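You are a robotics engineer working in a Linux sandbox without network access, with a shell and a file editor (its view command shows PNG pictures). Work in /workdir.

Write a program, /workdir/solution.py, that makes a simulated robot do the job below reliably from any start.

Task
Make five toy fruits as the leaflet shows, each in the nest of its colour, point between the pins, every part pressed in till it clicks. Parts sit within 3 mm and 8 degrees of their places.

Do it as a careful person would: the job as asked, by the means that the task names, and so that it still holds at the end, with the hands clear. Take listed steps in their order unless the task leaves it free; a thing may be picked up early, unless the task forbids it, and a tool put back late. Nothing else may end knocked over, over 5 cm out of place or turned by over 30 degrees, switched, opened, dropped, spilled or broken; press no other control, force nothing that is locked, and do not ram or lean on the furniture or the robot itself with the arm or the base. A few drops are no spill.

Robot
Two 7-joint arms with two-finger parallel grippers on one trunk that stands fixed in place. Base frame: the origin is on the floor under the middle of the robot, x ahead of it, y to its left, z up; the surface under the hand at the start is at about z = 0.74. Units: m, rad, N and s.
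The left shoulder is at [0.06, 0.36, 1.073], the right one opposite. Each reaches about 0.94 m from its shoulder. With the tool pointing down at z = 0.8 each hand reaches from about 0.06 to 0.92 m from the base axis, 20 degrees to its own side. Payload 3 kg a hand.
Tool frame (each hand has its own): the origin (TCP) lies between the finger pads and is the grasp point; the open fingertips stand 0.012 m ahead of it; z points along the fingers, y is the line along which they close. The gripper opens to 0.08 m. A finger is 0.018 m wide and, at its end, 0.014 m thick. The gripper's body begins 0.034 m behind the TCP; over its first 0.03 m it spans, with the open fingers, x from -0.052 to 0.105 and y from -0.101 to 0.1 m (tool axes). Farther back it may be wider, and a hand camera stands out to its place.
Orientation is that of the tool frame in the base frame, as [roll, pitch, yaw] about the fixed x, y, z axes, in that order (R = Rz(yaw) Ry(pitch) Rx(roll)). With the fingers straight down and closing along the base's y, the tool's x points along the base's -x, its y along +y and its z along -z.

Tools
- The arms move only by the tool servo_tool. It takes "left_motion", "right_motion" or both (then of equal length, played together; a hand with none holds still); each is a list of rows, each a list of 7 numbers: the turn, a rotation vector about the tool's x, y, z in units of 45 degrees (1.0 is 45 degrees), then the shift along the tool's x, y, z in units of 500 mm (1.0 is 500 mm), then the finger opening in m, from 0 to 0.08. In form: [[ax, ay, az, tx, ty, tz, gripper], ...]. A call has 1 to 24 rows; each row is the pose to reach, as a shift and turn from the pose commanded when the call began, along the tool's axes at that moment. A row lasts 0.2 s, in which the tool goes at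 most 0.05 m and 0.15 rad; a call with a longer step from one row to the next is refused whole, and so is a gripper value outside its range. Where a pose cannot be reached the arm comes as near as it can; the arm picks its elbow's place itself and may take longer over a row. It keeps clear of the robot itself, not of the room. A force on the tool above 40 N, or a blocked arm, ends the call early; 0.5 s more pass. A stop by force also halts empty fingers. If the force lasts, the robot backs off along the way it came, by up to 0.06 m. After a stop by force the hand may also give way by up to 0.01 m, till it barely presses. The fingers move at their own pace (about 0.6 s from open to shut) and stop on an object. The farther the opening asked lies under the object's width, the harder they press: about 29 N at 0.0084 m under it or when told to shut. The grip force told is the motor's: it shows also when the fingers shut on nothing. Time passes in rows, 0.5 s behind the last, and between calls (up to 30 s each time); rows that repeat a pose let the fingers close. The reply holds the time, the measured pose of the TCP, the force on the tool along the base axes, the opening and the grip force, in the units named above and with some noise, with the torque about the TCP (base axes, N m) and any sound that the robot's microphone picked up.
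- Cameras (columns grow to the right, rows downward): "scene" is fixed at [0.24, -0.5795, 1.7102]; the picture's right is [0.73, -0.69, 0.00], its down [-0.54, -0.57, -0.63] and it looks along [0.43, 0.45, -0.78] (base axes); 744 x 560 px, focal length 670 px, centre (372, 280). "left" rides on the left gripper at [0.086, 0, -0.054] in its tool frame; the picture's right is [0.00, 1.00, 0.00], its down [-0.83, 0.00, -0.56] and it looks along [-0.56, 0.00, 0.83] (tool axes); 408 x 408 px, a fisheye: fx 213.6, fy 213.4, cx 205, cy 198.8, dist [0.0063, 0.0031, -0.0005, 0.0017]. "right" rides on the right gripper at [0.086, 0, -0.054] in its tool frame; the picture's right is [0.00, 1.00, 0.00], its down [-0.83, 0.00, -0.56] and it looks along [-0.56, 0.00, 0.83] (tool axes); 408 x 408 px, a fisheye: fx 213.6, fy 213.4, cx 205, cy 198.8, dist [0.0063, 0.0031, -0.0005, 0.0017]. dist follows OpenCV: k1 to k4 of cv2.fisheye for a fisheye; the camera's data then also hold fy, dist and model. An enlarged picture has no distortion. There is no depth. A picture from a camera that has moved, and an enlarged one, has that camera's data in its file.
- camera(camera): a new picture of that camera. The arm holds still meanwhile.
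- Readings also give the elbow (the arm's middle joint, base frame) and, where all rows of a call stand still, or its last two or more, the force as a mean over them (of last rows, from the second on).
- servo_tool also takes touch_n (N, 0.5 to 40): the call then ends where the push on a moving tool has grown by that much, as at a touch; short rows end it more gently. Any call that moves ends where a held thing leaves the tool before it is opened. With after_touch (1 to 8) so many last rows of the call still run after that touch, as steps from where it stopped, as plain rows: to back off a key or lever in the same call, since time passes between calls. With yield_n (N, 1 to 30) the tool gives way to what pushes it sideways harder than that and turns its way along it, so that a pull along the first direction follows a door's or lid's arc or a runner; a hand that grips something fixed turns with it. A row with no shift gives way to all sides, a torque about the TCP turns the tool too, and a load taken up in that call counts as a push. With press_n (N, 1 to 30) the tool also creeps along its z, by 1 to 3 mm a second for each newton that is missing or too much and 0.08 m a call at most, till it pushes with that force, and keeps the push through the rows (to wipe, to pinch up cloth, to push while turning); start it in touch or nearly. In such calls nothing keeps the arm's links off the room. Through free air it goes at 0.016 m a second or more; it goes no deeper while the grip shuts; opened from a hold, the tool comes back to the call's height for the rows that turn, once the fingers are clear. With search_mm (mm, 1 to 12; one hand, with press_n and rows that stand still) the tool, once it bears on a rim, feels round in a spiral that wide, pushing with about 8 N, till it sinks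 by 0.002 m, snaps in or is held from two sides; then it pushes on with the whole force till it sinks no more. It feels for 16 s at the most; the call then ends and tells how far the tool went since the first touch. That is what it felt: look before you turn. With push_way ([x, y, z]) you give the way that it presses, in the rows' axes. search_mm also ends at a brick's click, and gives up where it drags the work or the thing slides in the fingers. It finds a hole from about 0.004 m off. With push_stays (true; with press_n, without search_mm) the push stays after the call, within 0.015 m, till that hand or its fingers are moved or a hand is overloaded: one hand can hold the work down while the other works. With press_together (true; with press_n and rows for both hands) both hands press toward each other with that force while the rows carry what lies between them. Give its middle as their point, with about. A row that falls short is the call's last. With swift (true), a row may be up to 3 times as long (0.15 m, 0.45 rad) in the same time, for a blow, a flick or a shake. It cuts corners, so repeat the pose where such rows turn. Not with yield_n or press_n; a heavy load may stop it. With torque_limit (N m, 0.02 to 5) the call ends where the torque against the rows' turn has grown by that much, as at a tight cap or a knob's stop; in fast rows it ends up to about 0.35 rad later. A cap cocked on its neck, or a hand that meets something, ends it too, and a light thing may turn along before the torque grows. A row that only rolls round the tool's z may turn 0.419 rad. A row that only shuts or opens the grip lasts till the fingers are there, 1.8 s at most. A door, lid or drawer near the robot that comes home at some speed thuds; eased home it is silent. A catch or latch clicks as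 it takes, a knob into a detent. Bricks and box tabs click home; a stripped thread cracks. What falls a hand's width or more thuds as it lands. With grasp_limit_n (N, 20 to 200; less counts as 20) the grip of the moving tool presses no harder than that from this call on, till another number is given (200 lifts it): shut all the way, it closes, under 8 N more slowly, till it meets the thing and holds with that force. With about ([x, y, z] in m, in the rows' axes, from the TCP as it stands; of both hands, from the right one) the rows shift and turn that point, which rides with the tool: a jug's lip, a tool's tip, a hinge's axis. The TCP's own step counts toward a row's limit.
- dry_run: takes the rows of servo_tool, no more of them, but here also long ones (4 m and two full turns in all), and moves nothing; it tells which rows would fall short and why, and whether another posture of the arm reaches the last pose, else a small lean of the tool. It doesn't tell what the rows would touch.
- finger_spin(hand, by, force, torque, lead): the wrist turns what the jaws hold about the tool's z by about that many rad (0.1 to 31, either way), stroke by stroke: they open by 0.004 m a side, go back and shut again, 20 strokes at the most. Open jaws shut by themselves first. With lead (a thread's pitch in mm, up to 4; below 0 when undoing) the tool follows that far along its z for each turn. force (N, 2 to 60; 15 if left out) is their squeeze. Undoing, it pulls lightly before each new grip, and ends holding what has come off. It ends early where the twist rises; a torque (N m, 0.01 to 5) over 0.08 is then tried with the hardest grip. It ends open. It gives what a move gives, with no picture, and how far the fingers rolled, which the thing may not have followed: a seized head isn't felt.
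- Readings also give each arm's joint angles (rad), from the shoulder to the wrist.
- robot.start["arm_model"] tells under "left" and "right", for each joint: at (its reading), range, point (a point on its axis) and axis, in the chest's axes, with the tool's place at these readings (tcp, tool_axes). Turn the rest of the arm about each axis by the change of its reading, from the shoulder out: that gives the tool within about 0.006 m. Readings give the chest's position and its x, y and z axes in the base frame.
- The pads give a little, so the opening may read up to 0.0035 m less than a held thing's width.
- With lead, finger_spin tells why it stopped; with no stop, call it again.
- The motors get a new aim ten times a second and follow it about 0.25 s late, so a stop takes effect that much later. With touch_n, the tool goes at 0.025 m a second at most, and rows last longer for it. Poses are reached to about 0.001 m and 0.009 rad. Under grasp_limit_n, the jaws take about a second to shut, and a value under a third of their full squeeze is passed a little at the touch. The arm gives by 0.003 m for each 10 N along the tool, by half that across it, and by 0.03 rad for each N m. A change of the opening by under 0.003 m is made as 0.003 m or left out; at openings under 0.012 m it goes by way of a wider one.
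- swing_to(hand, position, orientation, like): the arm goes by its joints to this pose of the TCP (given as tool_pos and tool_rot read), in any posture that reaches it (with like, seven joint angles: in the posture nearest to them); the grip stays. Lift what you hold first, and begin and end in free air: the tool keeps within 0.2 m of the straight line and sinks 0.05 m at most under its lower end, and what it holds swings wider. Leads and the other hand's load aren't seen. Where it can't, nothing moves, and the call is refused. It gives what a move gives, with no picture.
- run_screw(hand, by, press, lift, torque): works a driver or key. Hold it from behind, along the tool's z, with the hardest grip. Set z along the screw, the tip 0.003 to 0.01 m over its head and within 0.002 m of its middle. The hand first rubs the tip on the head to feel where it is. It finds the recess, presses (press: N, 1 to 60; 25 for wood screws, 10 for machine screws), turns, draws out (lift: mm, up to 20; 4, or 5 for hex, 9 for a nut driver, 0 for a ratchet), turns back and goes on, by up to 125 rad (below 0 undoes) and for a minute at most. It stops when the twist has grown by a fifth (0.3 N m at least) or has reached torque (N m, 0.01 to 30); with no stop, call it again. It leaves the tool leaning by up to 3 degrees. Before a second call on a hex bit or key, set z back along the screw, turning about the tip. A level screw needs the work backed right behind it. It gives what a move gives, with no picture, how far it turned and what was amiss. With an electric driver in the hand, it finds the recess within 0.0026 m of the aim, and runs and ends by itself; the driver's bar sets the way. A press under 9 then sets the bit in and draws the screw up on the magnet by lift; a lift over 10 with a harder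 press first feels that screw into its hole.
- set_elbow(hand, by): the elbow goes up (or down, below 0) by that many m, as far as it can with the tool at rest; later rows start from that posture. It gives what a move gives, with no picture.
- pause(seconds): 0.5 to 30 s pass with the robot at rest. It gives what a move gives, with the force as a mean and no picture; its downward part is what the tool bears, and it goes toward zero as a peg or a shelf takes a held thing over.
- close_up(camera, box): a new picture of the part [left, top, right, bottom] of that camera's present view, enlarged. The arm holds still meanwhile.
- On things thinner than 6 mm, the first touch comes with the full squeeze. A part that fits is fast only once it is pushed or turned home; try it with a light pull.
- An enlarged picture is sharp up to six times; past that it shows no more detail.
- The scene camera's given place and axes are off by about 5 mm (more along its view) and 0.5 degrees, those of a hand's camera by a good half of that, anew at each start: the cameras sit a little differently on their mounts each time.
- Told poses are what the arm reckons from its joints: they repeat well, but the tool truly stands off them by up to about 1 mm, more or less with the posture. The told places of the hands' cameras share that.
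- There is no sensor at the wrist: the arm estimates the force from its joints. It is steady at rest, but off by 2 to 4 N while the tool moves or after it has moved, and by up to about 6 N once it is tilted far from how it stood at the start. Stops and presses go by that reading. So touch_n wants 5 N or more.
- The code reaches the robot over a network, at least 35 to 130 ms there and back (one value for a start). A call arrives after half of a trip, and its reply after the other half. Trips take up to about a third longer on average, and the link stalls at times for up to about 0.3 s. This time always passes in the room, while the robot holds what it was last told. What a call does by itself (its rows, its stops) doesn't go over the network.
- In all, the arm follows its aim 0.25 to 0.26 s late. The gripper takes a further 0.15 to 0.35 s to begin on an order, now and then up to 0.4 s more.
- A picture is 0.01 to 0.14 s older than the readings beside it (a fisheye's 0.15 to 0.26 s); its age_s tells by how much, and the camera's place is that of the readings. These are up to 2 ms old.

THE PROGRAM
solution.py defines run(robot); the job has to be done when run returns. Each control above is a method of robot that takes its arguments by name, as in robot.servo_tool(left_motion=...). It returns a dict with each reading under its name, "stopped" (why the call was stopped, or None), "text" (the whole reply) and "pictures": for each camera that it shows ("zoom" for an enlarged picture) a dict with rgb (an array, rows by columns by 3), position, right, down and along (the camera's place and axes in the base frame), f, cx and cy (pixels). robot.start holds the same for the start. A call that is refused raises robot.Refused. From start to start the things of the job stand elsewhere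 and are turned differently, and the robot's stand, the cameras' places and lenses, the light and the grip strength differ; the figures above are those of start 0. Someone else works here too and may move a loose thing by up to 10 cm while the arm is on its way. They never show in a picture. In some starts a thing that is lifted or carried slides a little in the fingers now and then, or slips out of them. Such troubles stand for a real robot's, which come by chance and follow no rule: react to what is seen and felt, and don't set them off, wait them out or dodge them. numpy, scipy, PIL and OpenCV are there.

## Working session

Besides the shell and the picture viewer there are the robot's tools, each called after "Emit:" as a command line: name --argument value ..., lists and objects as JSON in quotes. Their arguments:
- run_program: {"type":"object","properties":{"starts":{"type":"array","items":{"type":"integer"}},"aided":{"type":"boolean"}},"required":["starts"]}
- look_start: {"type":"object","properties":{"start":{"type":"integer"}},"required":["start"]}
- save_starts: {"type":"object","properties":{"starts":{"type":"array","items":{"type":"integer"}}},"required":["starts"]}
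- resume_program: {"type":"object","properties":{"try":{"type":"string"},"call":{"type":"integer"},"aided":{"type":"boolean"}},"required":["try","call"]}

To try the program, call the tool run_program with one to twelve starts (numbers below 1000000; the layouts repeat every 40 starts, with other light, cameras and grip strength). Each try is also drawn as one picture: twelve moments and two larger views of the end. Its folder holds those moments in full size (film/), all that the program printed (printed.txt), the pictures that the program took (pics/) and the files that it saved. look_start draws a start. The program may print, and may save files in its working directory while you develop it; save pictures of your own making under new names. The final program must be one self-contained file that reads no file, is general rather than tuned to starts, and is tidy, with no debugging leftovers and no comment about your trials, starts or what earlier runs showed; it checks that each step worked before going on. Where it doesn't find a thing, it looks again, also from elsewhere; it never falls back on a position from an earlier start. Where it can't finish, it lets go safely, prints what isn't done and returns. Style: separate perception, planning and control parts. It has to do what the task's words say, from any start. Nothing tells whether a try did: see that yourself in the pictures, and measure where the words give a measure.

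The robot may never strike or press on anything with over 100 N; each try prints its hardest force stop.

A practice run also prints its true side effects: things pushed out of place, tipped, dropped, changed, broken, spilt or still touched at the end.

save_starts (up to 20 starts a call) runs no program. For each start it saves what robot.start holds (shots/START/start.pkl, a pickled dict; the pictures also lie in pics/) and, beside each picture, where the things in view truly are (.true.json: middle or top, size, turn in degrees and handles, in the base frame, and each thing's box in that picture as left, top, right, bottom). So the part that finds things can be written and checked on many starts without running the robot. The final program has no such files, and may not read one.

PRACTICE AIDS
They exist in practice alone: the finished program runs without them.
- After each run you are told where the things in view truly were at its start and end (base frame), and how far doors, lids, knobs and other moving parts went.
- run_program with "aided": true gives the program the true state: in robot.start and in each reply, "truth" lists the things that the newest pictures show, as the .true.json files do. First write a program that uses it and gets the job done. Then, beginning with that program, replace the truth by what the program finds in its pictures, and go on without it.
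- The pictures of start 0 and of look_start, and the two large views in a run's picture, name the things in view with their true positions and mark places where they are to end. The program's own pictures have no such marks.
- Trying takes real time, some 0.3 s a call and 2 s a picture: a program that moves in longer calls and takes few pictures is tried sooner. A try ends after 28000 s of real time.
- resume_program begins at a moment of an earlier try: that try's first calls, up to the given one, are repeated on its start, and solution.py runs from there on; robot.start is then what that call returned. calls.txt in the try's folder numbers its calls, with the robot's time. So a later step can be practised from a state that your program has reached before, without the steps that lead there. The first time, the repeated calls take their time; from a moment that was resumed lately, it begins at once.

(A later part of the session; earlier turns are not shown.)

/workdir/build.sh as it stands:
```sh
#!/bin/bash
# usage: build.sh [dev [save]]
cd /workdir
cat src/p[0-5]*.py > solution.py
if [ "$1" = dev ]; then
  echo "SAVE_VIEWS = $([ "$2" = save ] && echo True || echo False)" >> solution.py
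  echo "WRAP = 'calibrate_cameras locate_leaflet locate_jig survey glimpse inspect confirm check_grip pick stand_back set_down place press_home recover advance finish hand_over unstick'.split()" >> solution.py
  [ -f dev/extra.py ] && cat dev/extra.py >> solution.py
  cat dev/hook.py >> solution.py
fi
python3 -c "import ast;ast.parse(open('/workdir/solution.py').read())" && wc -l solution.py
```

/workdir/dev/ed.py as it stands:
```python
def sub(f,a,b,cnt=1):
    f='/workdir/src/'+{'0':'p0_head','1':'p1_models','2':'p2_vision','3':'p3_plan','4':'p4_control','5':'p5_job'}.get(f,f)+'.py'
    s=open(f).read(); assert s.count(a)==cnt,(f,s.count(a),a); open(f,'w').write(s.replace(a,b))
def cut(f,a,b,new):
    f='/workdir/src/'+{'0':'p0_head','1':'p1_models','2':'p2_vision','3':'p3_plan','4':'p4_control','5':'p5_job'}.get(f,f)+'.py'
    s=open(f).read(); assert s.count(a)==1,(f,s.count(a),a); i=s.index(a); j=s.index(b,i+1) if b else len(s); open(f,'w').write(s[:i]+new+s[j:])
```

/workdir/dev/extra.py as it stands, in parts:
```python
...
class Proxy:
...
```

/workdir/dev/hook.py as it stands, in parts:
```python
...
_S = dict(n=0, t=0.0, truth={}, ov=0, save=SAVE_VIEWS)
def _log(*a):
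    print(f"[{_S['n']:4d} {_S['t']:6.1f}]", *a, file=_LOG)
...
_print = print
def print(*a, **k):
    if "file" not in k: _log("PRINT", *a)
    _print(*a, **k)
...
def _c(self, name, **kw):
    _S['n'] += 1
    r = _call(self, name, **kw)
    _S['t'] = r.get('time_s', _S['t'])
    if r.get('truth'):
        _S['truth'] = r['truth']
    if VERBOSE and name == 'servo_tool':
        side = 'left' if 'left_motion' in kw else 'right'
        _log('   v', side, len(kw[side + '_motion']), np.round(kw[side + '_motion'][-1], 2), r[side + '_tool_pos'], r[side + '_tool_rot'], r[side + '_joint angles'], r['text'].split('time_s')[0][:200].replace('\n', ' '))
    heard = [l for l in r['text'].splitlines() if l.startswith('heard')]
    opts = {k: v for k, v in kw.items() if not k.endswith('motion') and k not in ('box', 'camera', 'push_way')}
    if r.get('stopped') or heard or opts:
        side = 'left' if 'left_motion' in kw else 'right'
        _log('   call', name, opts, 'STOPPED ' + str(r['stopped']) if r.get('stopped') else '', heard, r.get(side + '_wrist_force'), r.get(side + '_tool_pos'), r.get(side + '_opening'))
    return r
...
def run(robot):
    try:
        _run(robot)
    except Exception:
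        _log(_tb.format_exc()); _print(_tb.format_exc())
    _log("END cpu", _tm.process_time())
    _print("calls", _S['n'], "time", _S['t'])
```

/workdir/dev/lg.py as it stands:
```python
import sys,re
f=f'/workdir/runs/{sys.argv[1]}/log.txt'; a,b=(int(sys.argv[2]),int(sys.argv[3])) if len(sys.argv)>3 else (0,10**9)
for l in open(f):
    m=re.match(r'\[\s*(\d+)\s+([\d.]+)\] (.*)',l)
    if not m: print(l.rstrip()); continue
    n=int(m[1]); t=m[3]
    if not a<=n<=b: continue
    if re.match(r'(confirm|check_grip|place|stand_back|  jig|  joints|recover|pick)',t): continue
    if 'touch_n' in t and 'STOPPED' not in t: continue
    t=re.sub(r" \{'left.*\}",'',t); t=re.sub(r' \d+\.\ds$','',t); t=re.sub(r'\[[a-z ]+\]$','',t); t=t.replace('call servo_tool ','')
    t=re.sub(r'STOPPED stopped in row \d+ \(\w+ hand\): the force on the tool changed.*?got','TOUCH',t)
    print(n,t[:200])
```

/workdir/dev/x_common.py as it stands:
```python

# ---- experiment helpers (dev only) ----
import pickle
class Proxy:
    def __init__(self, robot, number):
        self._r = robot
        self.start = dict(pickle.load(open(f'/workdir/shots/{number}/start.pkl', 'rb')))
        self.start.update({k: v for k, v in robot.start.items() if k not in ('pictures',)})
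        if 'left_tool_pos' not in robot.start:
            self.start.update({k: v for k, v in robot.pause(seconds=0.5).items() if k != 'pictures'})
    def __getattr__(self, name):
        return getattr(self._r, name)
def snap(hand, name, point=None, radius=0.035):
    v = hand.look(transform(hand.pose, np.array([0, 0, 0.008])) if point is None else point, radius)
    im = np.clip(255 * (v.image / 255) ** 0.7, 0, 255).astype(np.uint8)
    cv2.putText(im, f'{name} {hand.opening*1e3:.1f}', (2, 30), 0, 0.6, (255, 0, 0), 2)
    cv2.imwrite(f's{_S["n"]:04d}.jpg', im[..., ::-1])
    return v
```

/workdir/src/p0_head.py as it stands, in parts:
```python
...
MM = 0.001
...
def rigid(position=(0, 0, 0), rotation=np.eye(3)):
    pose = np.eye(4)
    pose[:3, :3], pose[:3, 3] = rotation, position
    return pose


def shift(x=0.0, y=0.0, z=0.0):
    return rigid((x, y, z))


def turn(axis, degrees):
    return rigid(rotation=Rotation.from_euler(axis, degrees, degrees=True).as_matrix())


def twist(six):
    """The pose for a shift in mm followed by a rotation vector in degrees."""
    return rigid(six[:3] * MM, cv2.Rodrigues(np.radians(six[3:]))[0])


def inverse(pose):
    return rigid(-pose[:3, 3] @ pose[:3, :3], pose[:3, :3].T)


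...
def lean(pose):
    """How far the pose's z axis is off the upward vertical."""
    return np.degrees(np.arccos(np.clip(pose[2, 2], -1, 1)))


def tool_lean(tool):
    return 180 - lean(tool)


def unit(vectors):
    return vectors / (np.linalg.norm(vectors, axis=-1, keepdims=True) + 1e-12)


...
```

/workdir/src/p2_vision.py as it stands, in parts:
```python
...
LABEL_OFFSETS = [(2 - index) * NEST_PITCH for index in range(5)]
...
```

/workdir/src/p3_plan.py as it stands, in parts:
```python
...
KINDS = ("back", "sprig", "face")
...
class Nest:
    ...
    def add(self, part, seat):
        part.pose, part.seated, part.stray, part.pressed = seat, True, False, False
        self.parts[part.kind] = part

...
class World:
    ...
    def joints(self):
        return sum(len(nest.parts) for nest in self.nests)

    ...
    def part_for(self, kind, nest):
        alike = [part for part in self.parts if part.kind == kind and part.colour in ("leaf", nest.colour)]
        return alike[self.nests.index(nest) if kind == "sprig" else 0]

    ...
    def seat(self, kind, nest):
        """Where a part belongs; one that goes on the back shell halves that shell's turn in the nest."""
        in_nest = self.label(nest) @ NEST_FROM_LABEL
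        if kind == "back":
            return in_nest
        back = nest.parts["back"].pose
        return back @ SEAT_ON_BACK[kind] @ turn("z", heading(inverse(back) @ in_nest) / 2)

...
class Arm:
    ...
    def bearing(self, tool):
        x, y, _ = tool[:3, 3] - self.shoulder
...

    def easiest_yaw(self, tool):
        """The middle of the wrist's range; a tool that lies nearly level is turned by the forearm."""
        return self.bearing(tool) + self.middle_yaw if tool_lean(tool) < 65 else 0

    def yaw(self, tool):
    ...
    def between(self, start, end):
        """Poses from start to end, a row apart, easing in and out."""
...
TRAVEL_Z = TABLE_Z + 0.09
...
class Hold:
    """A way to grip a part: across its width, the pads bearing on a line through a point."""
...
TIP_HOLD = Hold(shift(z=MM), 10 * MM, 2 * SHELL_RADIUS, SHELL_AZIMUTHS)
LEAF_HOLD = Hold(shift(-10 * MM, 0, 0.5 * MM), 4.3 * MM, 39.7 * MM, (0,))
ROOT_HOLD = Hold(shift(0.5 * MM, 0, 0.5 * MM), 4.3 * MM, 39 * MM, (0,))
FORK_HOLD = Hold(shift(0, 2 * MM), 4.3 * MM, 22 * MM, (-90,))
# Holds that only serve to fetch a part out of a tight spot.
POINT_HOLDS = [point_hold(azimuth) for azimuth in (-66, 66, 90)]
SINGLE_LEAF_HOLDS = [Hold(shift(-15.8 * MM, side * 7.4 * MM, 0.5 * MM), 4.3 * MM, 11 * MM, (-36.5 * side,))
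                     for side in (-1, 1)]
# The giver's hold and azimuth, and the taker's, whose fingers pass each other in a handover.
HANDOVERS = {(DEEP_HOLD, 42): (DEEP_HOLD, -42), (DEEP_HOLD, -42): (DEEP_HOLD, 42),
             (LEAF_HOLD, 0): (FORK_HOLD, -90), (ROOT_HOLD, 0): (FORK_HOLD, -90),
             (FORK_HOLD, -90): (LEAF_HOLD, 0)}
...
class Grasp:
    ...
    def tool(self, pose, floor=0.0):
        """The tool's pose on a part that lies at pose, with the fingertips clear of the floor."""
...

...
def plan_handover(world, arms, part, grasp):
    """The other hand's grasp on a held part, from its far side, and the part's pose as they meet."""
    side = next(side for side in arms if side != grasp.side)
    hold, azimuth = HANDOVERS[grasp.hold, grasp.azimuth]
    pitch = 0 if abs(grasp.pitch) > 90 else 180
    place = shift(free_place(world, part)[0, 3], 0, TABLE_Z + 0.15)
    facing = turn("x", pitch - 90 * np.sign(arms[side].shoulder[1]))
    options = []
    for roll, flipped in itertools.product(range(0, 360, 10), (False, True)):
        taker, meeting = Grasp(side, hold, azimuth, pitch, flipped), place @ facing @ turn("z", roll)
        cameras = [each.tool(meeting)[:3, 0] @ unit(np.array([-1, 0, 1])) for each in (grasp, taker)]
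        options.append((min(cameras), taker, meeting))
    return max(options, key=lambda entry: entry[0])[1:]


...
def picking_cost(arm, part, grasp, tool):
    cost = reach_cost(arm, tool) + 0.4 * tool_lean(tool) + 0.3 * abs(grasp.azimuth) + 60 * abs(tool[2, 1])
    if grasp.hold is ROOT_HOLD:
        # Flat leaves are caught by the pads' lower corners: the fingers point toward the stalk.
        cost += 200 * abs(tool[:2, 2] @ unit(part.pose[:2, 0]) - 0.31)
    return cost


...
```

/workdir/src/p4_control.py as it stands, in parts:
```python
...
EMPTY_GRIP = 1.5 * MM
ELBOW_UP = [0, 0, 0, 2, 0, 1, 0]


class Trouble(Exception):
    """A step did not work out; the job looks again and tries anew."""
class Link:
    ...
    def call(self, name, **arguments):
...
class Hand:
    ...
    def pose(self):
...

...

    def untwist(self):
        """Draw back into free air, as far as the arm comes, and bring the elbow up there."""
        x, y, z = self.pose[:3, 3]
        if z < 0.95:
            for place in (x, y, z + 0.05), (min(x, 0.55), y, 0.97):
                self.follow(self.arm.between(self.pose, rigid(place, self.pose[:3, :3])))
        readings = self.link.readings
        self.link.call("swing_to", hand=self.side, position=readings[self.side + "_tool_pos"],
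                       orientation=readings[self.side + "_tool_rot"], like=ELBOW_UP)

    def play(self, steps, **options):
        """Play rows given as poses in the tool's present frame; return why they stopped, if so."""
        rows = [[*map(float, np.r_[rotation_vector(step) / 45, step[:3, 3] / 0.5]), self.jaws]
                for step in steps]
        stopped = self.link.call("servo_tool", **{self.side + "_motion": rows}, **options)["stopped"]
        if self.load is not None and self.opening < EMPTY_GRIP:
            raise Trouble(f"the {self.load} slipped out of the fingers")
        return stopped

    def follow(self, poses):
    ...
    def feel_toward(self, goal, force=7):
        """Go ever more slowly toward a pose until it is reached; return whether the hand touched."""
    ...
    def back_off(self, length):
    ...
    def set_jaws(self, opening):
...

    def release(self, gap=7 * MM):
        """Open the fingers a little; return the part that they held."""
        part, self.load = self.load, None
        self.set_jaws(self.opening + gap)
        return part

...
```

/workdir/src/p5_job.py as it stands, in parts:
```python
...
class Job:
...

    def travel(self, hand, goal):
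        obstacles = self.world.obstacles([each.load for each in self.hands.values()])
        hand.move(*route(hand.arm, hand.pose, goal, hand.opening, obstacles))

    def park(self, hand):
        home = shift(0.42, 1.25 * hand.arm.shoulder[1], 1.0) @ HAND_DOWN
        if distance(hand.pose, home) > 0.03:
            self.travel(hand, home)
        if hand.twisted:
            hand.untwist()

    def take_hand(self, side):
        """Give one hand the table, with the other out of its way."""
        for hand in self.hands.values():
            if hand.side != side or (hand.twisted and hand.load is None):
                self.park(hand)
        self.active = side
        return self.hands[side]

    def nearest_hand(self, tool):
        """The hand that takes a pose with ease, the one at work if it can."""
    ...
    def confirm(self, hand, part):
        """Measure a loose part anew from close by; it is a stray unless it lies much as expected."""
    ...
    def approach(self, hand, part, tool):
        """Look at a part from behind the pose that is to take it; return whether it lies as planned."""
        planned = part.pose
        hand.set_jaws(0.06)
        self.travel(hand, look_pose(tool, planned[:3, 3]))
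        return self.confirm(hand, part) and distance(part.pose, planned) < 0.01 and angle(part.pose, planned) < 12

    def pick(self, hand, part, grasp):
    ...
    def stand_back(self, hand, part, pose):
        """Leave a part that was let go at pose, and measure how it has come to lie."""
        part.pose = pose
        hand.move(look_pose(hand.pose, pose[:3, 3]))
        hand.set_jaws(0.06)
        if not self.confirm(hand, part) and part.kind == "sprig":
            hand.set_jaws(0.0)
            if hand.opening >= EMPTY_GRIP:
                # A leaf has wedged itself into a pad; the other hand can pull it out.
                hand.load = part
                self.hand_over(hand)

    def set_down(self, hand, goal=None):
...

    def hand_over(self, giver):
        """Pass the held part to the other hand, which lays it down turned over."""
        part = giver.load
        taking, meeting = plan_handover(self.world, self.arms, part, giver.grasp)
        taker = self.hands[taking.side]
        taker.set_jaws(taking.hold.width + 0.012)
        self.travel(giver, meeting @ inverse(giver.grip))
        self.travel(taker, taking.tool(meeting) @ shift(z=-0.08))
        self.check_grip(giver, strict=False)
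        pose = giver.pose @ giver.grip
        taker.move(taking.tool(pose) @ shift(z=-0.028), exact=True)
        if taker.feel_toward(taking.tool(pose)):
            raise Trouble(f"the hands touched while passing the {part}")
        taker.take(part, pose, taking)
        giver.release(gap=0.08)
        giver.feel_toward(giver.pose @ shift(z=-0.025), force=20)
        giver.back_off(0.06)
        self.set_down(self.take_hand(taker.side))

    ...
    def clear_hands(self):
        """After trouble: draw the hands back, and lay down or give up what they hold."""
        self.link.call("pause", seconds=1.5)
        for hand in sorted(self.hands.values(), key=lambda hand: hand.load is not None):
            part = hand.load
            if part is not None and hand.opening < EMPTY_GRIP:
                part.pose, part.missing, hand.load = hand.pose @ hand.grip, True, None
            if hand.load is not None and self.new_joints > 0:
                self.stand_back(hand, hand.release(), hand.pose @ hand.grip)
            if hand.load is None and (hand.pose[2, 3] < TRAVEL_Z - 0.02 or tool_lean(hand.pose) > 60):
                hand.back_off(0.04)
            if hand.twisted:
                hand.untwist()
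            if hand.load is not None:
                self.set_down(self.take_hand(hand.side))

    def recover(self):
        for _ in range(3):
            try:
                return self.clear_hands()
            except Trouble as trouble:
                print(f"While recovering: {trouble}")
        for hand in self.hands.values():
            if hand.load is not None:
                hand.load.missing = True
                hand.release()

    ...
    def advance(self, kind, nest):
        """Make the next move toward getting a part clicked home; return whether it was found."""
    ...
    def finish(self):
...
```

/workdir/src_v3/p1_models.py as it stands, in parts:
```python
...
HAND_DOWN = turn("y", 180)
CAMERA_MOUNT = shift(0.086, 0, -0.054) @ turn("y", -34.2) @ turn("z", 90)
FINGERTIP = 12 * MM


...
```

```bash
cd /workdir && rm -rf src_v4 && cp -r src src_v4 && cd dev && python3 - <<'E'
from ed import *
sub('3','''LEAF_HOLD = Hold(shift(-10 * MM, 0, 0.5 * MM), 4.3 * MM, 39.7 * MM, (0,))
ROOT_HOLD = Hold(shift(0.5 * MM, 0, 0.5 * MM), 4.3 * MM, 39 * MM, (0,))
FORK_HOLD = Hold(shift(0, 2 * MM), 4.3 * MM, 22 * MM, (-90,))
''','''LEAF_HOLD = Hold(shift(-10 * MM, 0, 0.5 * MM), PAD_MIDDLE, 39.7 * MM, (0,))
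ROOT_HOLD = Hold(shift(0.5 * MM, 0, 0.5 * MM), PAD_MIDDLE, 39 * MM, (0,))
FORK_HOLD = Hold(shift(0, 2 * MM), PAD_MIDDLE, 22 * MM, (-90,))
''')
sub('3','''SINGLE_LEAF_HOLDS = [Hold(shift(-15.8 * MM, side * 7.4 * MM, 0.5 * MM), 4.3 * MM, 11 * MM, (-36.5 * side,))
''','''SINGLE_LEAF_HOLDS = [Hold(shift(-15.8 * MM, side * 7.4 * MM, 0.5 * MM), PAD_MIDDLE, 11 * MM, (-36.5 * side,))
''')
sub('1','''FINGERTIP = 12 * MM
''','''FINGERTIP, PAD_MIDDLE = 12 * MM, 3 * MM
''')
sub('3','''    if grasp.hold is ROOT_HOLD:
''','''    if grasp.hold is LEAF_HOLD:
        # A leaf's thin edge can wedge itself into a pad unless it lies aslant on it.
        cost += 1.5 * np.clip(10 - grasp.pitch, 0, 10)
    if grasp.hold is ROOT_HOLD:
''')
sub('3','''    hold, azimuth = HANDOVERS[grasp.hold, grasp.azimuth]
''','''    hold, azimuth = HANDOVERS.get((grasp.hold, grasp.azimuth), (FORK_HOLD, -90))
''')
sub('0','''def tool_lean(tool):
    return 180 - lean(tool)
''','''def tool_lean(tool):
    return 180 - lean(tool)


def lies_level(tool):
    return tool_lean(tool) > 65
''')
sub('3','''        return self.bearing(tool) + self.middle_yaw if tool_lean(tool) < 65 else 0
''','''        return 0 if lies_level(tool) else self.bearing(tool) + self.middle_yaw
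''')
sub('4','''ELBOW_UP = [0, 0, 0, 2, 0, 1, 0]
''','''# Postures with the elbow up and so away from the walls: the tool pointing down, or level and inward.
POSTURE_DOWN, POSTURE_LEVEL = [0, 0, 0, 2, 0, 1, 0], [0, 0.3, 0, 2.3, 1.7, 1.5, -0.8]
''')
cut('4','    def untwist(self):','    def play(','''    def swing(self, goal=None):
        """Draw back into free air and go from there by the joints, to arrive with the elbow up.
        Without a goal the tool stays in that place."""
        x, y, z = self.pose[:3, 3]
        if z < 0.95:
            for place in (x, y, z + 0.05), (min(x, 0.55), y, 0.97):
                self.follow(self.arm.between(self.pose, rigid(place, self.pose[:3, :3])))
        goal = self.pose if goal is None else goal
        self.link.call("swing_to", hand=self.side, position=goal[:3, 3].tolist(),
                       orientation=Rotation.from_matrix(goal[:3, :3]).as_euler("xyz").tolist(),
                       like=POSTURE_LEVEL if lies_level(goal) else POSTURE_DOWN)

''')
sub('4','''    def release(self, gap=7 * MM):''','''    def feels_something(self):
        """Shut the fingers; return whether anything is between them."""
        self.set_jaws(0.0)
        return self.opening >= EMPTY_GRIP

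    def release(self, gap=7 * MM):''')
sub('5','hand.untwist()','hand.swing()',2)
sub('5','''    def travel(self, hand, goal):
''','''    def travel(self, hand, goal):
        if lies_level(goal) != lies_level(hand.pose):
            turned = goal if lies_level(goal) else HAND_DOWN
            hand.swing(rigid((0.5, 0.45 * hand.arm.shoulder[1], 1.0), turned[:3, :3]))
''')
sub('5','''        if not self.confirm(hand, part) and part.kind == "sprig":
            hand.set_jaws(0.0)
            if hand.opening >= EMPTY_GRIP:
                # A leaf has wedged itself into a pad; the other hand can pull it out.
                hand.load = part
                self.hand_over(hand)
''','''        self.confirm(hand, part)
''')
sub('5','''    def hand_over(self, giver):
        """Pass the held part to the other hand, which lays it down turned over."""
''','''    def hand_over(self, giver, wedged=False):
        """Pass the held part to the other hand, which lays it down turned over. A leaf that is
        wedged in a pad is twisted out of it."""
''')
sub('5','''        giver.release(gap=0.08)
        giver.feel_toward(giver.pose @ shift(z=-0.025), force=20)
        giver.back_off(0.06)
''','''        if wedged:
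            pivot = giver.pose @ shift(z=giver.grasp.hold.depth)
            wrung = pivot @ turn("y", 20 if giver.grasp.flipped else -20) @ inverse(pivot) @ giver.pose
            giver.feel_toward(wrung, force=20)
        giver.release(gap=0.08)
        if giver.feel_toward(giver.pose @ shift(z=-0.025), force=15):
            taker.release(gap=0.08)
            part.stray = True
            raise Trouble(f"the {part} sticks to the {giver.side} hand")
        giver.back_off(0.06)
''')
sub('5','''        for _ in range(3):
            if part.stray and not part.missing:
''','''        for hand in self.hands.values():
            if part.kind == "sprig" and (part.stray or part.missing) and hand.feels_something():
                hand.load = part
                self.hand_over(self.take_hand(hand.side), wedged=True)
        for _ in range(3):
            if part.stray and not part.missing:
''')
sub('5','''(hand.pose[2, 3] < TRAVEL_Z - 0.02 or tool_lean(hand.pose) > 60)''','''(hand.pose[2, 3] < TRAVEL_Z - 0.02 or lies_level(hand.pose))''')
E
cd .. && cat dev/x_common.py > dev/x_stuck.py && cat >> dev/x_stuck.py <<'E'
VERBOSE = True
def run(robot):
    job = Job(Proxy(robot, 11)); w = job.world
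    job.hands['left'].mount = CAMERA_MOUNT @ twist(np.array([-0.1, -1.4, 1.3, 0, 0, 0.1]))
    job.hands['right'].mount = CAMERA_MOUNT @ twist(np.array([-3.3, -1.9, 2.3, -0.1, -0.1, -0.1]))
    w.jig = shift(0.6304, -0.084, 0.7525)
    w.nests = [Nest(c, o, {}) for c, o in zip(['orange', 'yellow', 'red', 'purple', 'green'], LABEL_OFFSETS)]
    for i, nest in enumerate(w.nests):
        for kind in KINDS[:3 if i == 0 else 1 if i == 4 else 2]:
            p = w.part_for(kind, nest); p.missing = False; nest.add(p, w.seat(kind, nest))
    job.link.clicks = w.joints()
    nest = w.nests[4]
    part = w.part_for('sprig', nest); part.missing = False
    hand = job.hands['right']; job.active = 'right'
    hand.grasp = Grasp('right', LEAF_HOLD, 0, PITCH, False); seat = w.seat('sprig', nest)
    hand.grip = inverse(hand.grasp.tool(seat)) @ seat @ shift(z=-2.5 * MM)
    job.stand_back(hand, part, seat)
    for _ in range(6):
        if part.seated: break
        try: job.advance('sprig', nest)
        except Trouble as t:
            print(t); job.recover()
    job.finish()
PITCH = 0
E
cp dev/x_stuck.py dev/extra.py; sed -i "s/'left' if 'left_motion' in kw else 'right'\$/'left' if 'left_motion' in kw or kw.get('hand') == 'left' else 'right'/" dev/hook.py
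python3 - <<'E'
s=open('/workdir/dev/hook.py').read()
s=s.replace("    heard = [l for l","    if 'right_elbow' in r and r['right_elbow'][1] < _S.get('elbow', 0): _S['elbow'] = r['right_elbow'][1]; _S['elbow_n'] = _S['n']\n    if name == 'swing_to': _log('   swing', r[kw['hand'] + '_joint angles'], r[kw['hand'] + '_elbow'])\n    heard = [l for l")
s=s.replace('_print("calls", _S[\'n\'], "time", _S[\'t\'])','_print("calls", _S[\'n\'], "time", _S[\'t\'], "elbow", _S.get("elbow"), _S.get("elbow_n"))')
open('/workdir/dev/hook.py','w').write(s)
E
./build.sh dev
```

```text
1906 solution.py
```

Emit:
resume_program --try "048_start51" --call 528

```text
start 51: the program ran to its end; ended at 945 s after 80 calls; force stops 0; side effects: none; picture: runs/055_start51/film.png
truly, at the start (base frame, m): orange back shell middle [0.569, 0.256, 0.752], turned -34.0 degrees; dark leaf sprig middle [0.759, 0.019, 0.758], turned -87.0 degrees; orange face shell middle [0.731, -0.35, 0.768], turned -97.0 degrees; yellow back shell middle [0.706, 0.26, 0.752], turned -74.0 degrees; dark leaf sprig middle [0.759, -0.042, 0.758], turned -98.0 degrees; yellow face shell middle [0.799, -0.362, 0.768], turned -42.0 degrees; red back shell middle [0.604, 0.206, 0.752], turned 11.0 degrees; dark leaf sprig middle [0.758, -0.105, 0.758], turned -89.0 degrees; red face shell middle [0.668, -0.361, 0.768], turned -67.0 degrees; purple back shell middle [0.664, 0.309, 0.752], turned 101.0 degrees; dark leaf sprig middle [0.757, -0.168, 0.758], turned -83.0 degrees; purple face shell middle [0.694, -0.424, 0.768], turned -127.0 degrees; green back shell middle [0.638, 0.255, 0.752], turned -119.0 degrees; dark leaf sprig middle [0.757, -0.228, 0.758], turned -94.0 degrees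; green face shell middle [0.757, -0.408, 0.768], turned -62.0 degrees; small steel tray middle [0.634, 0.255, 0.747], turned 31.0 degrees
truly, at the end (base frame, m): orange back shell middle [0.678, 0.04, 0.762], turned -90.0 degrees; dark leaf sprig middle [0.655, 0.04, 0.771], turned -90.0 degrees; orange face shell middle [0.678, 0.04, 0.78], turned -89.0 degrees; yellow back shell middle [0.678, -0.022, 0.762], turned -90.0 degrees; dark leaf sprig middle [0.655, -0.022, 0.771], turned -90.0 degrees; yellow face shell middle [0.799, -0.362, 0.768], turned -42.0 degrees; red back shell middle [0.678, -0.084, 0.762], turned -90.0 degrees; dark leaf sprig middle [0.655, -0.084, 0.771], turned -89.0 degrees; red face shell middle [0.668, -0.361, 0.768], turned -67.0 degrees; purple back shell middle [0.678, -0.146, 0.762], turned -90.0 degrees; dark leaf sprig middle [0.655, -0.146, 0.771], turned -92.0 degrees; purple face shell middle [0.694, -0.424, 0.768], turned -127.0 degrees; green back shell middle [0.678, -0.208, 0.762], turned -90.0 degrees; dark leaf sprig middle [0.655, -0.208, 0.771], turned -88.0 degrees; green face shell middle [0.757, -0.408, 0.768], turned -62.0 degrees; small steel tray middle [0.634, 0.255, 0.747], turned 31.0 degrees
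solution.py:1563: UserWarning: Gimbal lock detected. Setting third angle to zero since it is not possible to uniquely determine all angles.
  self.travel(taker, taking.tool(meeting) @ shift(z=-0.08))
Not done: yellow face, red face, purple face, green face
calls 80 time 945.2 elbow -0.472 80
```

```bash
cd /workdir && python3 dev/lg.py 055_start51 | cut -c1-215 | head -90
```

```text
1    v right 3 [ 0.    0.    0.    0.   -0.    0.    0.06] [0.6502, -0.2079, 0.8296] [3.138, 0.086, -3.129] [0.274, 0.517, -0.019, 2.056, -0.017, 0.487, 0.258] 
2    v right 3 [0.   0.   0.   0.   0.   0.   0.06] [0.6502, -0.2079, 0.8296] [3.138, 0.086, -3.129] [0.274, 0.517, -0.019, 2.056, -0.017, 0.487, 0.258] 
3   find1 sprig leaf q0.00 (654.9,-208.0,771.5) h0.0 l0.0 
3 advance sprig green
4    v left 3 [0. 0. 0. 0. 0. 0. 0.] [0.4203, 0.4496, 1.0011] [3.134, -0.004, -3.141] [0.635, -0.675, -0.878, 2.686, -0.607, 1.023, 0.229] 
5    v right 3 [0. 0. 0. 0. 0. 0. 0.] [0.6506, -0.2083, 0.8294] [3.138, 0.086, -3.129] [0.272, 0.517, -0.019, 2.054, -0.017, 0.487, 0.258] 
5 hand_over right
6    v left 3 [0.   0.   0.   0.   0.   0.   0.03] [0.4203, 0.4496, 1.0011] [3.134, -0.004, -3.141] [0.635, -0.675, -0.878, 2.686, -0.607, 1.023, 0.229] 
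7    v right 4 [ 0.    0.    0.   -0.01  0.   -0.1   0.  ] [0.6497, -0.2089, 0.8786] [3.138, 0.086, -3.129] [0.272, 0.414, -0.019, 2.065, -0.017, 0.579, 0.257] 
8    v right 7 [ 0.    0.    0.    0.18  0.   -0.2   0.  ] [0.5498, -0.2087, 0.97] [3.133, 0.084, -3.128] [0.305, 0.0, -0.003, 2.377, -0.026, 0.682, 0.309] 
9    swing [-0.204, 0.173, 0.185, 2.457, 1.539, 1.548, -1.054] [0.194, -0.3721, 1.3699]
9    call swing_to {'hand': 'right', 'position': [0.5, -0.16186499999999998, 1.0], 'orientation': [1.570796326794897, 0.0, -3.1415926535897927], 'like': [0, 0.3, 0, 2.3, 1.7, 1.5, -0.8]}  [] [1.4, -1.4,
10    v right 9 [-0.    0.   -0.    0.04 -0.22  0.31  0.  ] [0.4797, -0.0056, 0.8906] [1.569, 0.0, -3.135] [0.016, 0.522, 0.342, 2.32, 1.819, 1.321, -1.304] 
11    swing [0.019, 0.171, -0.042, 2.452, 1.552, 1.585, 0.517] [0.1949, 0.361, 1.3701]
11    call swing_to {'hand': 'left', 'position': [0.5, 0.162135, 1.0], 'orientation': [1.5707963267948966, -1.5707963267948961, 0.0], 'like': [0, 0.3, 0, 2.3, 1.7, 1.5, -0.8]}  [] [2.2, 2.8, 0.0] [0.5, 0
12    v left 7 [ 0.    0.   -0.   -0.22  0.02  0.16  0.03] [0.4925, 0.0824, 0.8898] [0.583, -1.567, 0.987] [0.072, 0.483, 0.099, 2.358, 1.712, 1.484, 0.295] 
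13   find1 sprig leaf q0.57 (489.6,1.6,890.1) h0.3 l90.1 
13   find1 sprig leaf q0.79 (487.7,0.1,890.1) h4.3 l90.1 
13   slide d[-2.3 -0.4 -0.1] r[-0.2  4.  -3.7] 0.037
14    v left 5 [ 0.1  -0.   -0.08  0.    0.01  0.1   0.03] [0.4873, 0.0312, 0.8903] [1.663, -1.508, -0.019] [0.133, 0.473, 0.178, 2.372, 1.899, 1.386, 0.319] 
15    v left 20 [ 0.    0.01 -0.   -0.   -0.    0.06  0.03] [0.4896, 0.0033, 0.8904] [1.475, -1.505, 0.169] [0.161, 0.501, 0.209, 2.332, 1.948, 1.361, 0.321] 
16    v left 3 [0. 0. 0. 0. 0. 0. 0.] [0.4895, 0.0034, 0.8894] [1.477, -1.508, 0.175] [0.161, 0.501, 0.211, 2.335, 1.957, 1.36, 0.314] 
17    v right 20 [ 0.   -0.44 -0.    0.   -0.    0.    0.  ] [0.4785, -0.0055, 0.891] [1.569, 0.0, 2.808] [0.017, 0.452, 0.414, 2.471, 2.264, 1.274, -1.494] 
18    v right 3 [0.   0.   0.   0.   0.   0.   0.08] [0.479, -0.0054, 0.8908] [1.569, 0.002, 2.792] [0.019, 0.452, 0.415, 2.473, 2.283, 1.274, -1.503] 
19    v right 20 [ 0.    0.    0.    0.    0.   -0.05  0.08] [0.4707, -0.0295, 0.8908] [1.569, 0.002, 2.792] [-0.014, 0.419, 0.394, 2.531, 2.243, 1.311, -1.499] 
20    v right 4 [ 0.   -0.   -0.    0.    0.   -0.12  0.08] [0.4508, -0.0857, 0.8903] [1.569, 0.002, 2.792] [-0.091, 0.356, 0.332, 2.646, 2.126, 1.391, -1.499] 
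21    v right 4 [ 0.   -0.   -0.   -0.    0.1   0.    0.08] [0.4507, -0.0858, 0.9403] [1.571, 0.002, 2.792] [-0.093, 0.164, 0.363, 2.707, 2.155, 1.365, -1.374] 
22    v right 3 [ 0.    0.    0.   -0.    0.06  0.    0.08] [0.4505, -0.0853, 0.9697] [1.571, 0.002, 2.794] [-0.087, 0.052, 0.377, 2.735, 2.171, 1.347, -1.29] 
23    swing [0.058, -0.108, 0.363, 2.384, 0.049, 0.86, 0.387] [0.1011, -0.3281, 1.3952]
23    call swing_to {'hand': 'right', 'position': [0.5, -0.16186499999999998, 1.0], 'orientation': [3.141592653589793, 2.220446049250313e-16, 3.141592653589793], 'like': [0, 0, 0, 2, 0, 1, 0]}  [] [2.4, 
24    v right 12 [-0.    0.    0.    0.16 -0.58  0.    0.08] [0.4192, -0.4494, 0.999] [-3.141, 0.0, -3.141] [-0.192, -0.45, -0.054, 2.73, -0.031, 0.862, -0.22] 
24 set_down left
25    v left 4 [-0.   -0.   -0.    0.1   0.01  0.    0.  ] [0.4899, 0.0044, 0.9399] [1.494, -1.506, 0.155] [0.15, 0.356, 0.23, 2.388, 1.96, 1.337, 0.405] 
26    v left 4 [0.   0.   0.   0.06 0.   0.   0.  ] [0.4898, 0.0033, 0.9703] [1.499, -1.506, 0.152] [0.147, 0.274, 0.241, 2.41, 1.963, 1.323, 0.464] 
27    swing [0.148, -0.108, 0.272, 2.389, 0.038, 0.853, 0.396] [0.101, 0.3311, 1.3961]
27    call swing_to {'hand': 'left', 'position': [0.5, 0.162135, 1.0], 'orientation': [3.141592653589793, 2.220446049250313e-16, 3.141592653589793], 'like': [0, 0, 0, 2, 0, 1, 0]}  [] [-0.9, 1.0, -1.6] [
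28    v left 16 [-0.    0.01 -1.33  0.02 -0.29  0.45  0.  ] [0.49, 0.0151, 0.7756] [3.134, -0.007, -2.098] [0.48, 0.552, 0.175, 2.18, -0.201, 0.431, 1.855] 
29    v left 20 [ 0.01  0.   -0.   -0.   -0.    0.06  0.  ] [0.4909, 0.0148, 0.7566] [3.134, -0.007, -2.098] [0.539, 0.599, 0.119, 2.162, -0.152, 0.396, 1.822] 
29    {'touch_n': 6} TOUCH [] [0.4, 1.2, -0.1] [0.4909, 0.0148, 0.7566] 0.005
30    v left 3 [0.   0.   0.   0.   0.   0.   0.01] [0.4909, 0.0149, 0.7566] [3.141, -0.012, -2.098] [0.536, 0.597, 0.12, 2.168, -0.152, 0.384, 1.819] 
31    v left 4 [-0.    0.   -0.   -0.    0.   -0.09  0.01] [0.4909, 0.0162, 0.8012] [3.141, -0.01, -2.098] [0.518, 0.483, 0.143, 2.203, -0.124, 0.461, 1.798] 
32    v left 3 [0.   0.   0.   0.   0.   0.   0.06] [0.4909, 0.0162, 0.8011] [3.141, -0.01, -2.098] [0.518, 0.483, 0.143, 2.203, -0.124, 0.463, 1.798] 
33   find1 sprig leaf q0.20 (497.1,1.6,730.5) h-40.2 l177.8 
33 inspect sprig 
34    v left 3 [0.   0.   0.   0.   0.   0.   0.08] [0.4909, 0.0162, 0.8011] [3.141, -0.01, -2.098] [0.518, 0.483, 0.143, 2.203, -0.124, 0.463, 1.798] 
35    v left 16 [-0.01 -0.01  1.76  0.    0.   -0.06  0.08] [0.4908, 0.0165, 0.8299] [3.137, -0.005, 2.803] [0.271, 0.447, 0.384, 2.201, -0.319, 0.552, 0.557] 
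36    v left 16 [ 0.   -0.01  1.76  0.   -0.    0.03  0.08] [0.4905, 0.0151, 0.8163] [3.141, 0.003, 1.419] [0.021, 0.552, 0.62, 2.18, -0.586, 0.576, -0.649] 
37    v left 2 [ 0.    0.   -0.    0.   -0.    0.    0.08] [0.4898, 0.0164, 0.8163] [3.141, 0.003, 1.419] [0.019, 0.55, 0.62, 2.183, -0.586, 0.574, -0.649] 
39    v left 16 [-0.18 -0.3  -1.33  0.02 -0.03  0.    0.08] [0.4759, 0.0273, 0.8142] [3.141, 0.256, 2.468] [0.401, 0.414, 0.185, 2.403, -0.545, 0.087, 0.424] 
40    v left 2 [ 0.   -0.01  0.    0.    0.    0.    0.08] [0.476, 0.0283, 0.8139] [-3.138, 0.264, 2.468] [0.405, 0.415, 0.176, 2.407, -0.55, 0.073, 0.426] 
42    v left 16 [-0.18  0.3  -1.32 -0.04 -0.    0.01  0.08] [0.4906, 0.0158, 0.8161] [3.14, 0.004, -2.77] [0.506, 0.449, 0.159, 2.21, -0.154, 0.492, 1.157] 
43    v left 2 [ 0.    0.01 -0.    0.    0.   -0.    0.08] [0.4903, 0.0157, 0.8161] [3.14, 0.004, -2.77] [0.506, 0.449, 0.159, 2.208, -0.154, 0.494, 1.155] 
44   find3 sprig leaf q0.79 (503.1,6.2,742.3) h137.1 l5.1 
44 PLAN sprig at (503.1,6.2,742.3) h137.1 l5.1: right ROOT_HOLD az0 p-10  -> seat cost 28
45    v left 16 [ 0.    0.    0.47 -0.18  0.85 -0.36  0.08] [0.4199, 0.4462, 0.9978] [-3.14, -0.005, -3.136] [-0.017, -0.454, -0.225, 2.724, -0.126, 0.871, -0.131] 
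46    v left 3 [-0.   -0.01  0.01 -0.    0.01 -0.    0.08] [0.4201, 0.4501, 0.9994] [3.14, 0.0, -3.14] [-0.023, -0.457, -0.229, 2.724, -0.133, 0.869, -0.14] 
47    v right 3 [0.   0.   0.   0.   0.   0.   0.06] [0.4194, -0.4494, 0.9991] [-3.141, 0.0, -3.141] [-0.192, -0.449, -0.054, 2.728, -0.031, 0.862, -0.22] 
48    v right 16 [-0.13 -0.16 -1.76 -0.11  0.51  0.19  0.06] [0.4742, -0.1923, 0.9007] [-3.138, 0.15, -1.758] [0.363, -0.012, 0.014, 2.621, 0.283, 0.464, -1.257] 
49    v right 16 [-0.27 -0.13 -1.26 -0.35 -0.01  0.26  0.06] [0.5141, -0.004, 0.7993] [3.14, 0.272, -0.756] [0.396, 0.567, 0.225, 2.054, 0.255, 0.611, -2.011] 
50    v right 1 [-0.    0.01 -0.01  0.   -0.    0.    0.06] [0.5137, -0.0039, 0.7982] [3.137, 0.264, -0.747] [0.405, 0.569, 0.22, 2.053, 0.243, 0.611, -2.007] 
51   find1 sprig leaf q0.77 (503.6,7.4,742.8) h136.7 l5.3 
52    v right 3 [0.   0.   0.   0.   0.   0.   0.04] [0.5136, -0.0041, 0.7982] [-3.138, 0.262, -0.745] [0.403, 0.567, 0.222, 2.059, 0.244, 0.597, -2.011] 
53    v right 3 [ 0.01 -0.01  0.01 -0.   -0.    0.04  0.04] [0.5109, 0.001, 0.7793] [-3.142, 0.261, -0.754] [0.412, 0.613, 0.222, 2.047, 0.243, 0.564, -2.0] 
54    v right 3 [ 0.01 -0.01  0.   -0.    0.    0.    0.04] [0.5101, 0.0009, 0.7795] [-3.129, 0.269, -0.751] [0.401, 0.611, 0.232, 2.056, 0.253, 0.552, -2.014] 
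55    v right 20 [-0.01  0.    0.    0.    0.    0.06  0.04] [0.5056, 0.0058, 0.7549] [-3.14, 0.27, -0.754] [0.44, 0.668, 0.208, 2.03, 0.274, 0.525, -2.023] 
56    v right 3 [0. 0. 0. 0. 0. 0. 0.] [0.5053, 0.0057, 0.7548] [-3.141, 0.267, -0.756] [0.443, 0.667, 0.204, 2.033, 0.272, 0.524, -2.019] 
57    v right 4 [-0.    0.    0.   -0.02 -0.   -0.07  0.  ] [0.5048, 0.0056, 0.7873] [-3.141, 0.267, -0.756] [0.433, 0.588, 0.215, 2.059, 0.267, 0.574, -2.002] 
57   grip d[ 0.7  0.3 12.3] r[   0.  -169.8   -0.4] 0.0365
58    v right 16 [ 0.38  0.05  1.56  0.25  0.05 -0.16  0.  ] [0.5889, -0.107, 0.8304] [-3.136, 0.222, -2.009] [0.525, 0.459, -0.066, 2.182, 0.475, 0.358, -1.096] 
59    v right 16 [ 0.28  0.05  1.41  0.12 -0.22 -0.02  0.  ] [0.6645, -0.209, 0.8271] [3.133, 0.173, -3.142] [0.754, 0.611, -0.483, 2.035, 0.532, 0.435, -0.101] 
60   seat green q0.94 (674.9,-208.0,770.5) h0.0 l0.0 -> (675.5,-208.1,770.8) h0.3 l0.1 
61   find1 sprig leaf q0.59 (664.8,-208.6,815.9) h-0.0 l0.4 
61   find1 sprig leaf q0.81 (665.3,-208.9,815.8) h-0.2 l2.1 
61   slide d[-0.6 -0.3  1. ] r[ 1.8  0.2 -0.2] 0.0365
62    v right 3 [ 0.04 -0.01 -0.02  0.02  0.    0.02  0.  ] [0.6544, -0.2077, 0.8126] [-3.112, 0.185, -3.136] [0.791, 0.634, -0.496, 2.066, 0.518, 0.384, -0.072] 
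63    v right 20 [-0.    0.   -0.01  0.01  0.    0.05  0.  ] [0.6545, -0.2072, 0.7896] [-3.11, 0.185, -3.128] [0.752, 0.681, -0.449, 2.049, 0.543, 0.346, -0.098] 
64    v right 3 [-0.  0.  0.  0. -0.  0.  0.] [0.6551, -0.2083, 0.7885] [-3.119, 0.18, -3.128] [0.74, 0.681, -0.44, 2.046, 0.55, 0.349, -0.108] 
65    v right 3 [ 0.01 -0.    0.    0.    0.   -0.    0.  ] [0.6539, -0.2083, 0.7893] [-3.11, 0.185, -3.126] [0.75, 0.679, -0.449, 2.053, 0.543, 0.344, -0.099] 
66    v right 3 [-0.  0.  0. -0.  0.  0.  0.] [0.6549, -0.2076, 0.7893] [-3.119, 0.18, -3.136] [0.745, 0.679, -0.443, 2.046, 0.548, 0.353, -0.096] 
67    v right 3 [ 0.   -0.   -0.01  0.   -0.    0.01  0.  ] [0.6544, -0.2081, 0.7839] [-3.112, 0.185, -3.126] [0.742, 0.691, -0.436, 2.046, 0.548, 0.337, -0.103] 
68    v right 3 [0.   0.   0.   0.   0.   0.   0.04] [0.6544, -0.2081, 0.7839] [-3.112, 0.185, -3.126] [0.742, 0.691, -0.436, 2.046, 0.548, 0.337, -0.103] 
69    v right 4 [-0.    0.    0.    0.    0.   -0.09  0.04] [0.6442, -0.2062, 0.829] [-3.112, 0.185, -3.126] [0.819, 0.576, -0.518, 2.115, 0.48, 0.389, -0.052] 
70    v right 3 [0.   0.   0.   0.   0.   0.   0.06] [0.6442, -0.2061, 0.829] [-3.112, 0.185, -3.126] [0.819, 0.576, -0.518, 2.115, 0.48, 0.389, -0.052] 
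71   find1 sprig leaf q0.86 (655.1,-208.0,772.7) h2.1 l0.7 
71 advance sprig green
71 press_home sprig green
72    v right 5 [-0.04  0.23  0.01 -0.02 -0.    0.    0.06] [0.655, -0.2084, 0.8307] [-3.136, 0.002, -3.138] [0.742, 0.62, -0.506, 1.953, 0.454, 0.682, -0.045] 
73   find1 sprig leaf q0.89 (654.7,-208.2,772.6) h2.2 l0.2 
74    v right 3 [0. 0. 0. 0. 0. 0. 0.] [0.655, -0.2084, 0.8308] [-3.136, 0.002, -3.138] [0.742, 0.62, -0.506, 1.953, 0.454, 0.682, -0.045] 
75    v right 3 [-0.01  0.    0.   -0.01  0.    0.03  0.  ] [0.6593, -0.208, 0.818] [3.138, -0.002, -3.138] [0.717, 0.653, -0.482, 1.929, 0.473, 0.675, -0.061] 
```

```bash
cd /workdir && tail -4 runs/051_start51/calls.txt; tail -8 runs/054_start51/calls.txt; cd dev && python3 - <<'E'
from ed import *
sub('3','itertools.product(range(0, 360, 10), (False, True))','itertools.product(range(5, 360, 10), (False, True))')
E
cd .. && sed -i 's/^VERBOSE = True/VERBOSE = False/' dev/x_stuck.py && sed 's/shift(z=-2.5 \* MM)/shift(-3 * MM, 0, -3 * MM)/' dev/x_stuck.py > dev/extra.py && ./build.sh dev
```

```text
648 920.0 s servo_tool
649 921.6 s servo_tool
650 921.7 s close_up
651 921.8 s close_up
771 1199.1 s servo_tool
772 1200.3 s servo_tool
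773 1201.5 s servo_tool
774 1203.7 s servo_tool
775 1206.7 s servo_tool
776 1208.3 s servo_tool
777 1209.7 s servo_tool
778 1209.8 s close_up
1906 solution.py
```

Emit:
resume_program --try "051_start51" --call 650

```text
start 51: the program ran to its end; ended at 1173 s after 122 calls; force stops 0; side effects: none; picture: runs/056_start51/film.png
truly, at the start (base frame, m): orange back shell middle [0.569, 0.256, 0.752], turned -34.0 degrees; dark leaf sprig middle [0.759, 0.019, 0.758], turned -87.0 degrees; orange face shell middle [0.731, -0.35, 0.768], turned -97.0 degrees; yellow back shell middle [0.706, 0.26, 0.752], turned -74.0 degrees; dark leaf sprig middle [0.759, -0.042, 0.758], turned -98.0 degrees; yellow face shell middle [0.799, -0.362, 0.768], turned -42.0 degrees; red back shell middle [0.604, 0.206, 0.752], turned 11.0 degrees; dark leaf sprig middle [0.758, -0.105, 0.758], turned -89.0 degrees; red face shell middle [0.668, -0.361, 0.768], turned -67.0 degrees; purple back shell middle [0.664, 0.309, 0.752], turned 101.0 degrees; dark leaf sprig middle [0.757, -0.168, 0.758], turned -83.0 degrees; purple face shell middle [0.694, -0.424, 0.768], turned -127.0 degrees; green back shell middle [0.638, 0.255, 0.752], turned -119.0 degrees; dark leaf sprig middle [0.757, -0.228, 0.758], turned -94.0 degrees; green face shell middle [0.757, -0.408, 0.768], turned -62.0 degrees; small steel tray middle [0.634, 0.255, 0.747], turned 31.0 degrees
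truly, at the end (base frame, m): orange back shell middle [0.678, 0.04, 0.762], turned -90.0 degrees; dark leaf sprig middle [0.655, 0.04, 0.771], turned -90.0 degrees; orange face shell middle [0.678, 0.04, 0.78], turned -89.0 degrees; yellow back shell middle [0.678, -0.022, 0.762], turned -90.0 degrees; dark leaf sprig middle [0.655, -0.022, 0.771], turned -90.0 degrees; yellow face shell middle [0.799, -0.362, 0.768], turned -42.0 degrees; red back shell middle [0.678, -0.084, 0.762], turned -90.0 degrees; dark leaf sprig middle [0.655, -0.084, 0.771], turned -89.0 degrees; red face shell middle [0.668, -0.361, 0.768], turned -67.0 degrees; purple back shell middle [0.678, -0.146, 0.762], turned -90.0 degrees; dark leaf sprig middle [0.655, -0.146, 0.771], turned -92.0 degrees; purple face shell middle [0.694, -0.424, 0.768], turned -127.0 degrees; green back shell middle [0.678, -0.208, 0.762], turned -90.0 degrees; dark leaf sprig middle [0.655, -0.208, 0.771], turned -91.0 degrees; green face shell middle [0.757, -0.408, 0.768], turned -62.0 degrees; small steel tray middle [0.634, 0.255, 0.747], turned 31.0 degrees
the fingers missed the sprig
Not done: yellow face, red face, purple face, green face
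calls 122 time 1172.9 elbow -0.368 8
```

Emit:
resume_program --try "054_start51" --call 777

```text
start 51: the program ran to its end; ended at 1495 s after 160 calls; force stops 0; side effects: none; picture: runs/057_start51/film.png
truly, at the start (base frame, m): orange back shell middle [0.569, 0.256, 0.752], turned -34.0 degrees; dark leaf sprig middle [0.759, 0.019, 0.758], turned -87.0 degrees; orange face shell middle [0.731, -0.35, 0.768], turned -97.0 degrees; yellow back shell middle [0.706, 0.26, 0.752], turned -74.0 degrees; dark leaf sprig middle [0.759, -0.042, 0.758], turned -98.0 degrees; yellow face shell middle [0.799, -0.362, 0.768], turned -42.0 degrees; red back shell middle [0.604, 0.206, 0.752], turned 11.0 degrees; dark leaf sprig middle [0.758, -0.105, 0.758], turned -89.0 degrees; red face shell middle [0.668, -0.361, 0.768], turned -67.0 degrees; purple back shell middle [0.664, 0.309, 0.752], turned 101.0 degrees; dark leaf sprig middle [0.757, -0.168, 0.758], turned -83.0 degrees; purple face shell middle [0.694, -0.424, 0.768], turned -127.0 degrees; green back shell middle [0.638, 0.255, 0.752], turned -119.0 degrees; dark leaf sprig middle [0.757, -0.228, 0.758], turned -94.0 degrees; green face shell middle [0.757, -0.408, 0.768], turned -62.0 degrees; small steel tray middle [0.634, 0.255, 0.747], turned 31.0 degrees
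truly, at the end (base frame, m): orange back shell middle [0.678, 0.04, 0.762], turned -90.0 degrees; dark leaf sprig middle [0.655, 0.04, 0.771], turned -90.0 degrees; orange face shell middle [0.678, 0.04, 0.78], turned -89.0 degrees; yellow back shell middle [0.678, -0.022, 0.762], turned -90.0 degrees; dark leaf sprig middle [0.655, -0.022, 0.771], turned -90.0 degrees; yellow face shell middle [0.799, -0.362, 0.768], turned -42.0 degrees; red back shell middle [0.678, -0.084, 0.762], turned -90.0 degrees; dark leaf sprig middle [0.655, -0.084, 0.771], turned -89.0 degrees; red face shell middle [0.668, -0.361, 0.768], turned -67.0 degrees; purple back shell middle [0.678, -0.146, 0.762], turned -90.0 degrees; dark leaf sprig middle [0.655, -0.146, 0.771], turned -92.0 degrees; purple face shell middle [0.694, -0.424, 0.768], turned -127.0 degrees; green back shell middle [0.678, -0.208, 0.762], turned -90.0 degrees; dark leaf sprig middle [0.655, -0.208, 0.771], turned -91.0 degrees; green face shell middle [0.757, -0.408, 0.768], turned -62.0 degrees; small steel tray middle [0.634, 0.255, 0.747], turned 31.0 degrees
Not done: yellow face, red face, purple face, green face
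calls 160 time 1494.6 elbow -0.387 139
```

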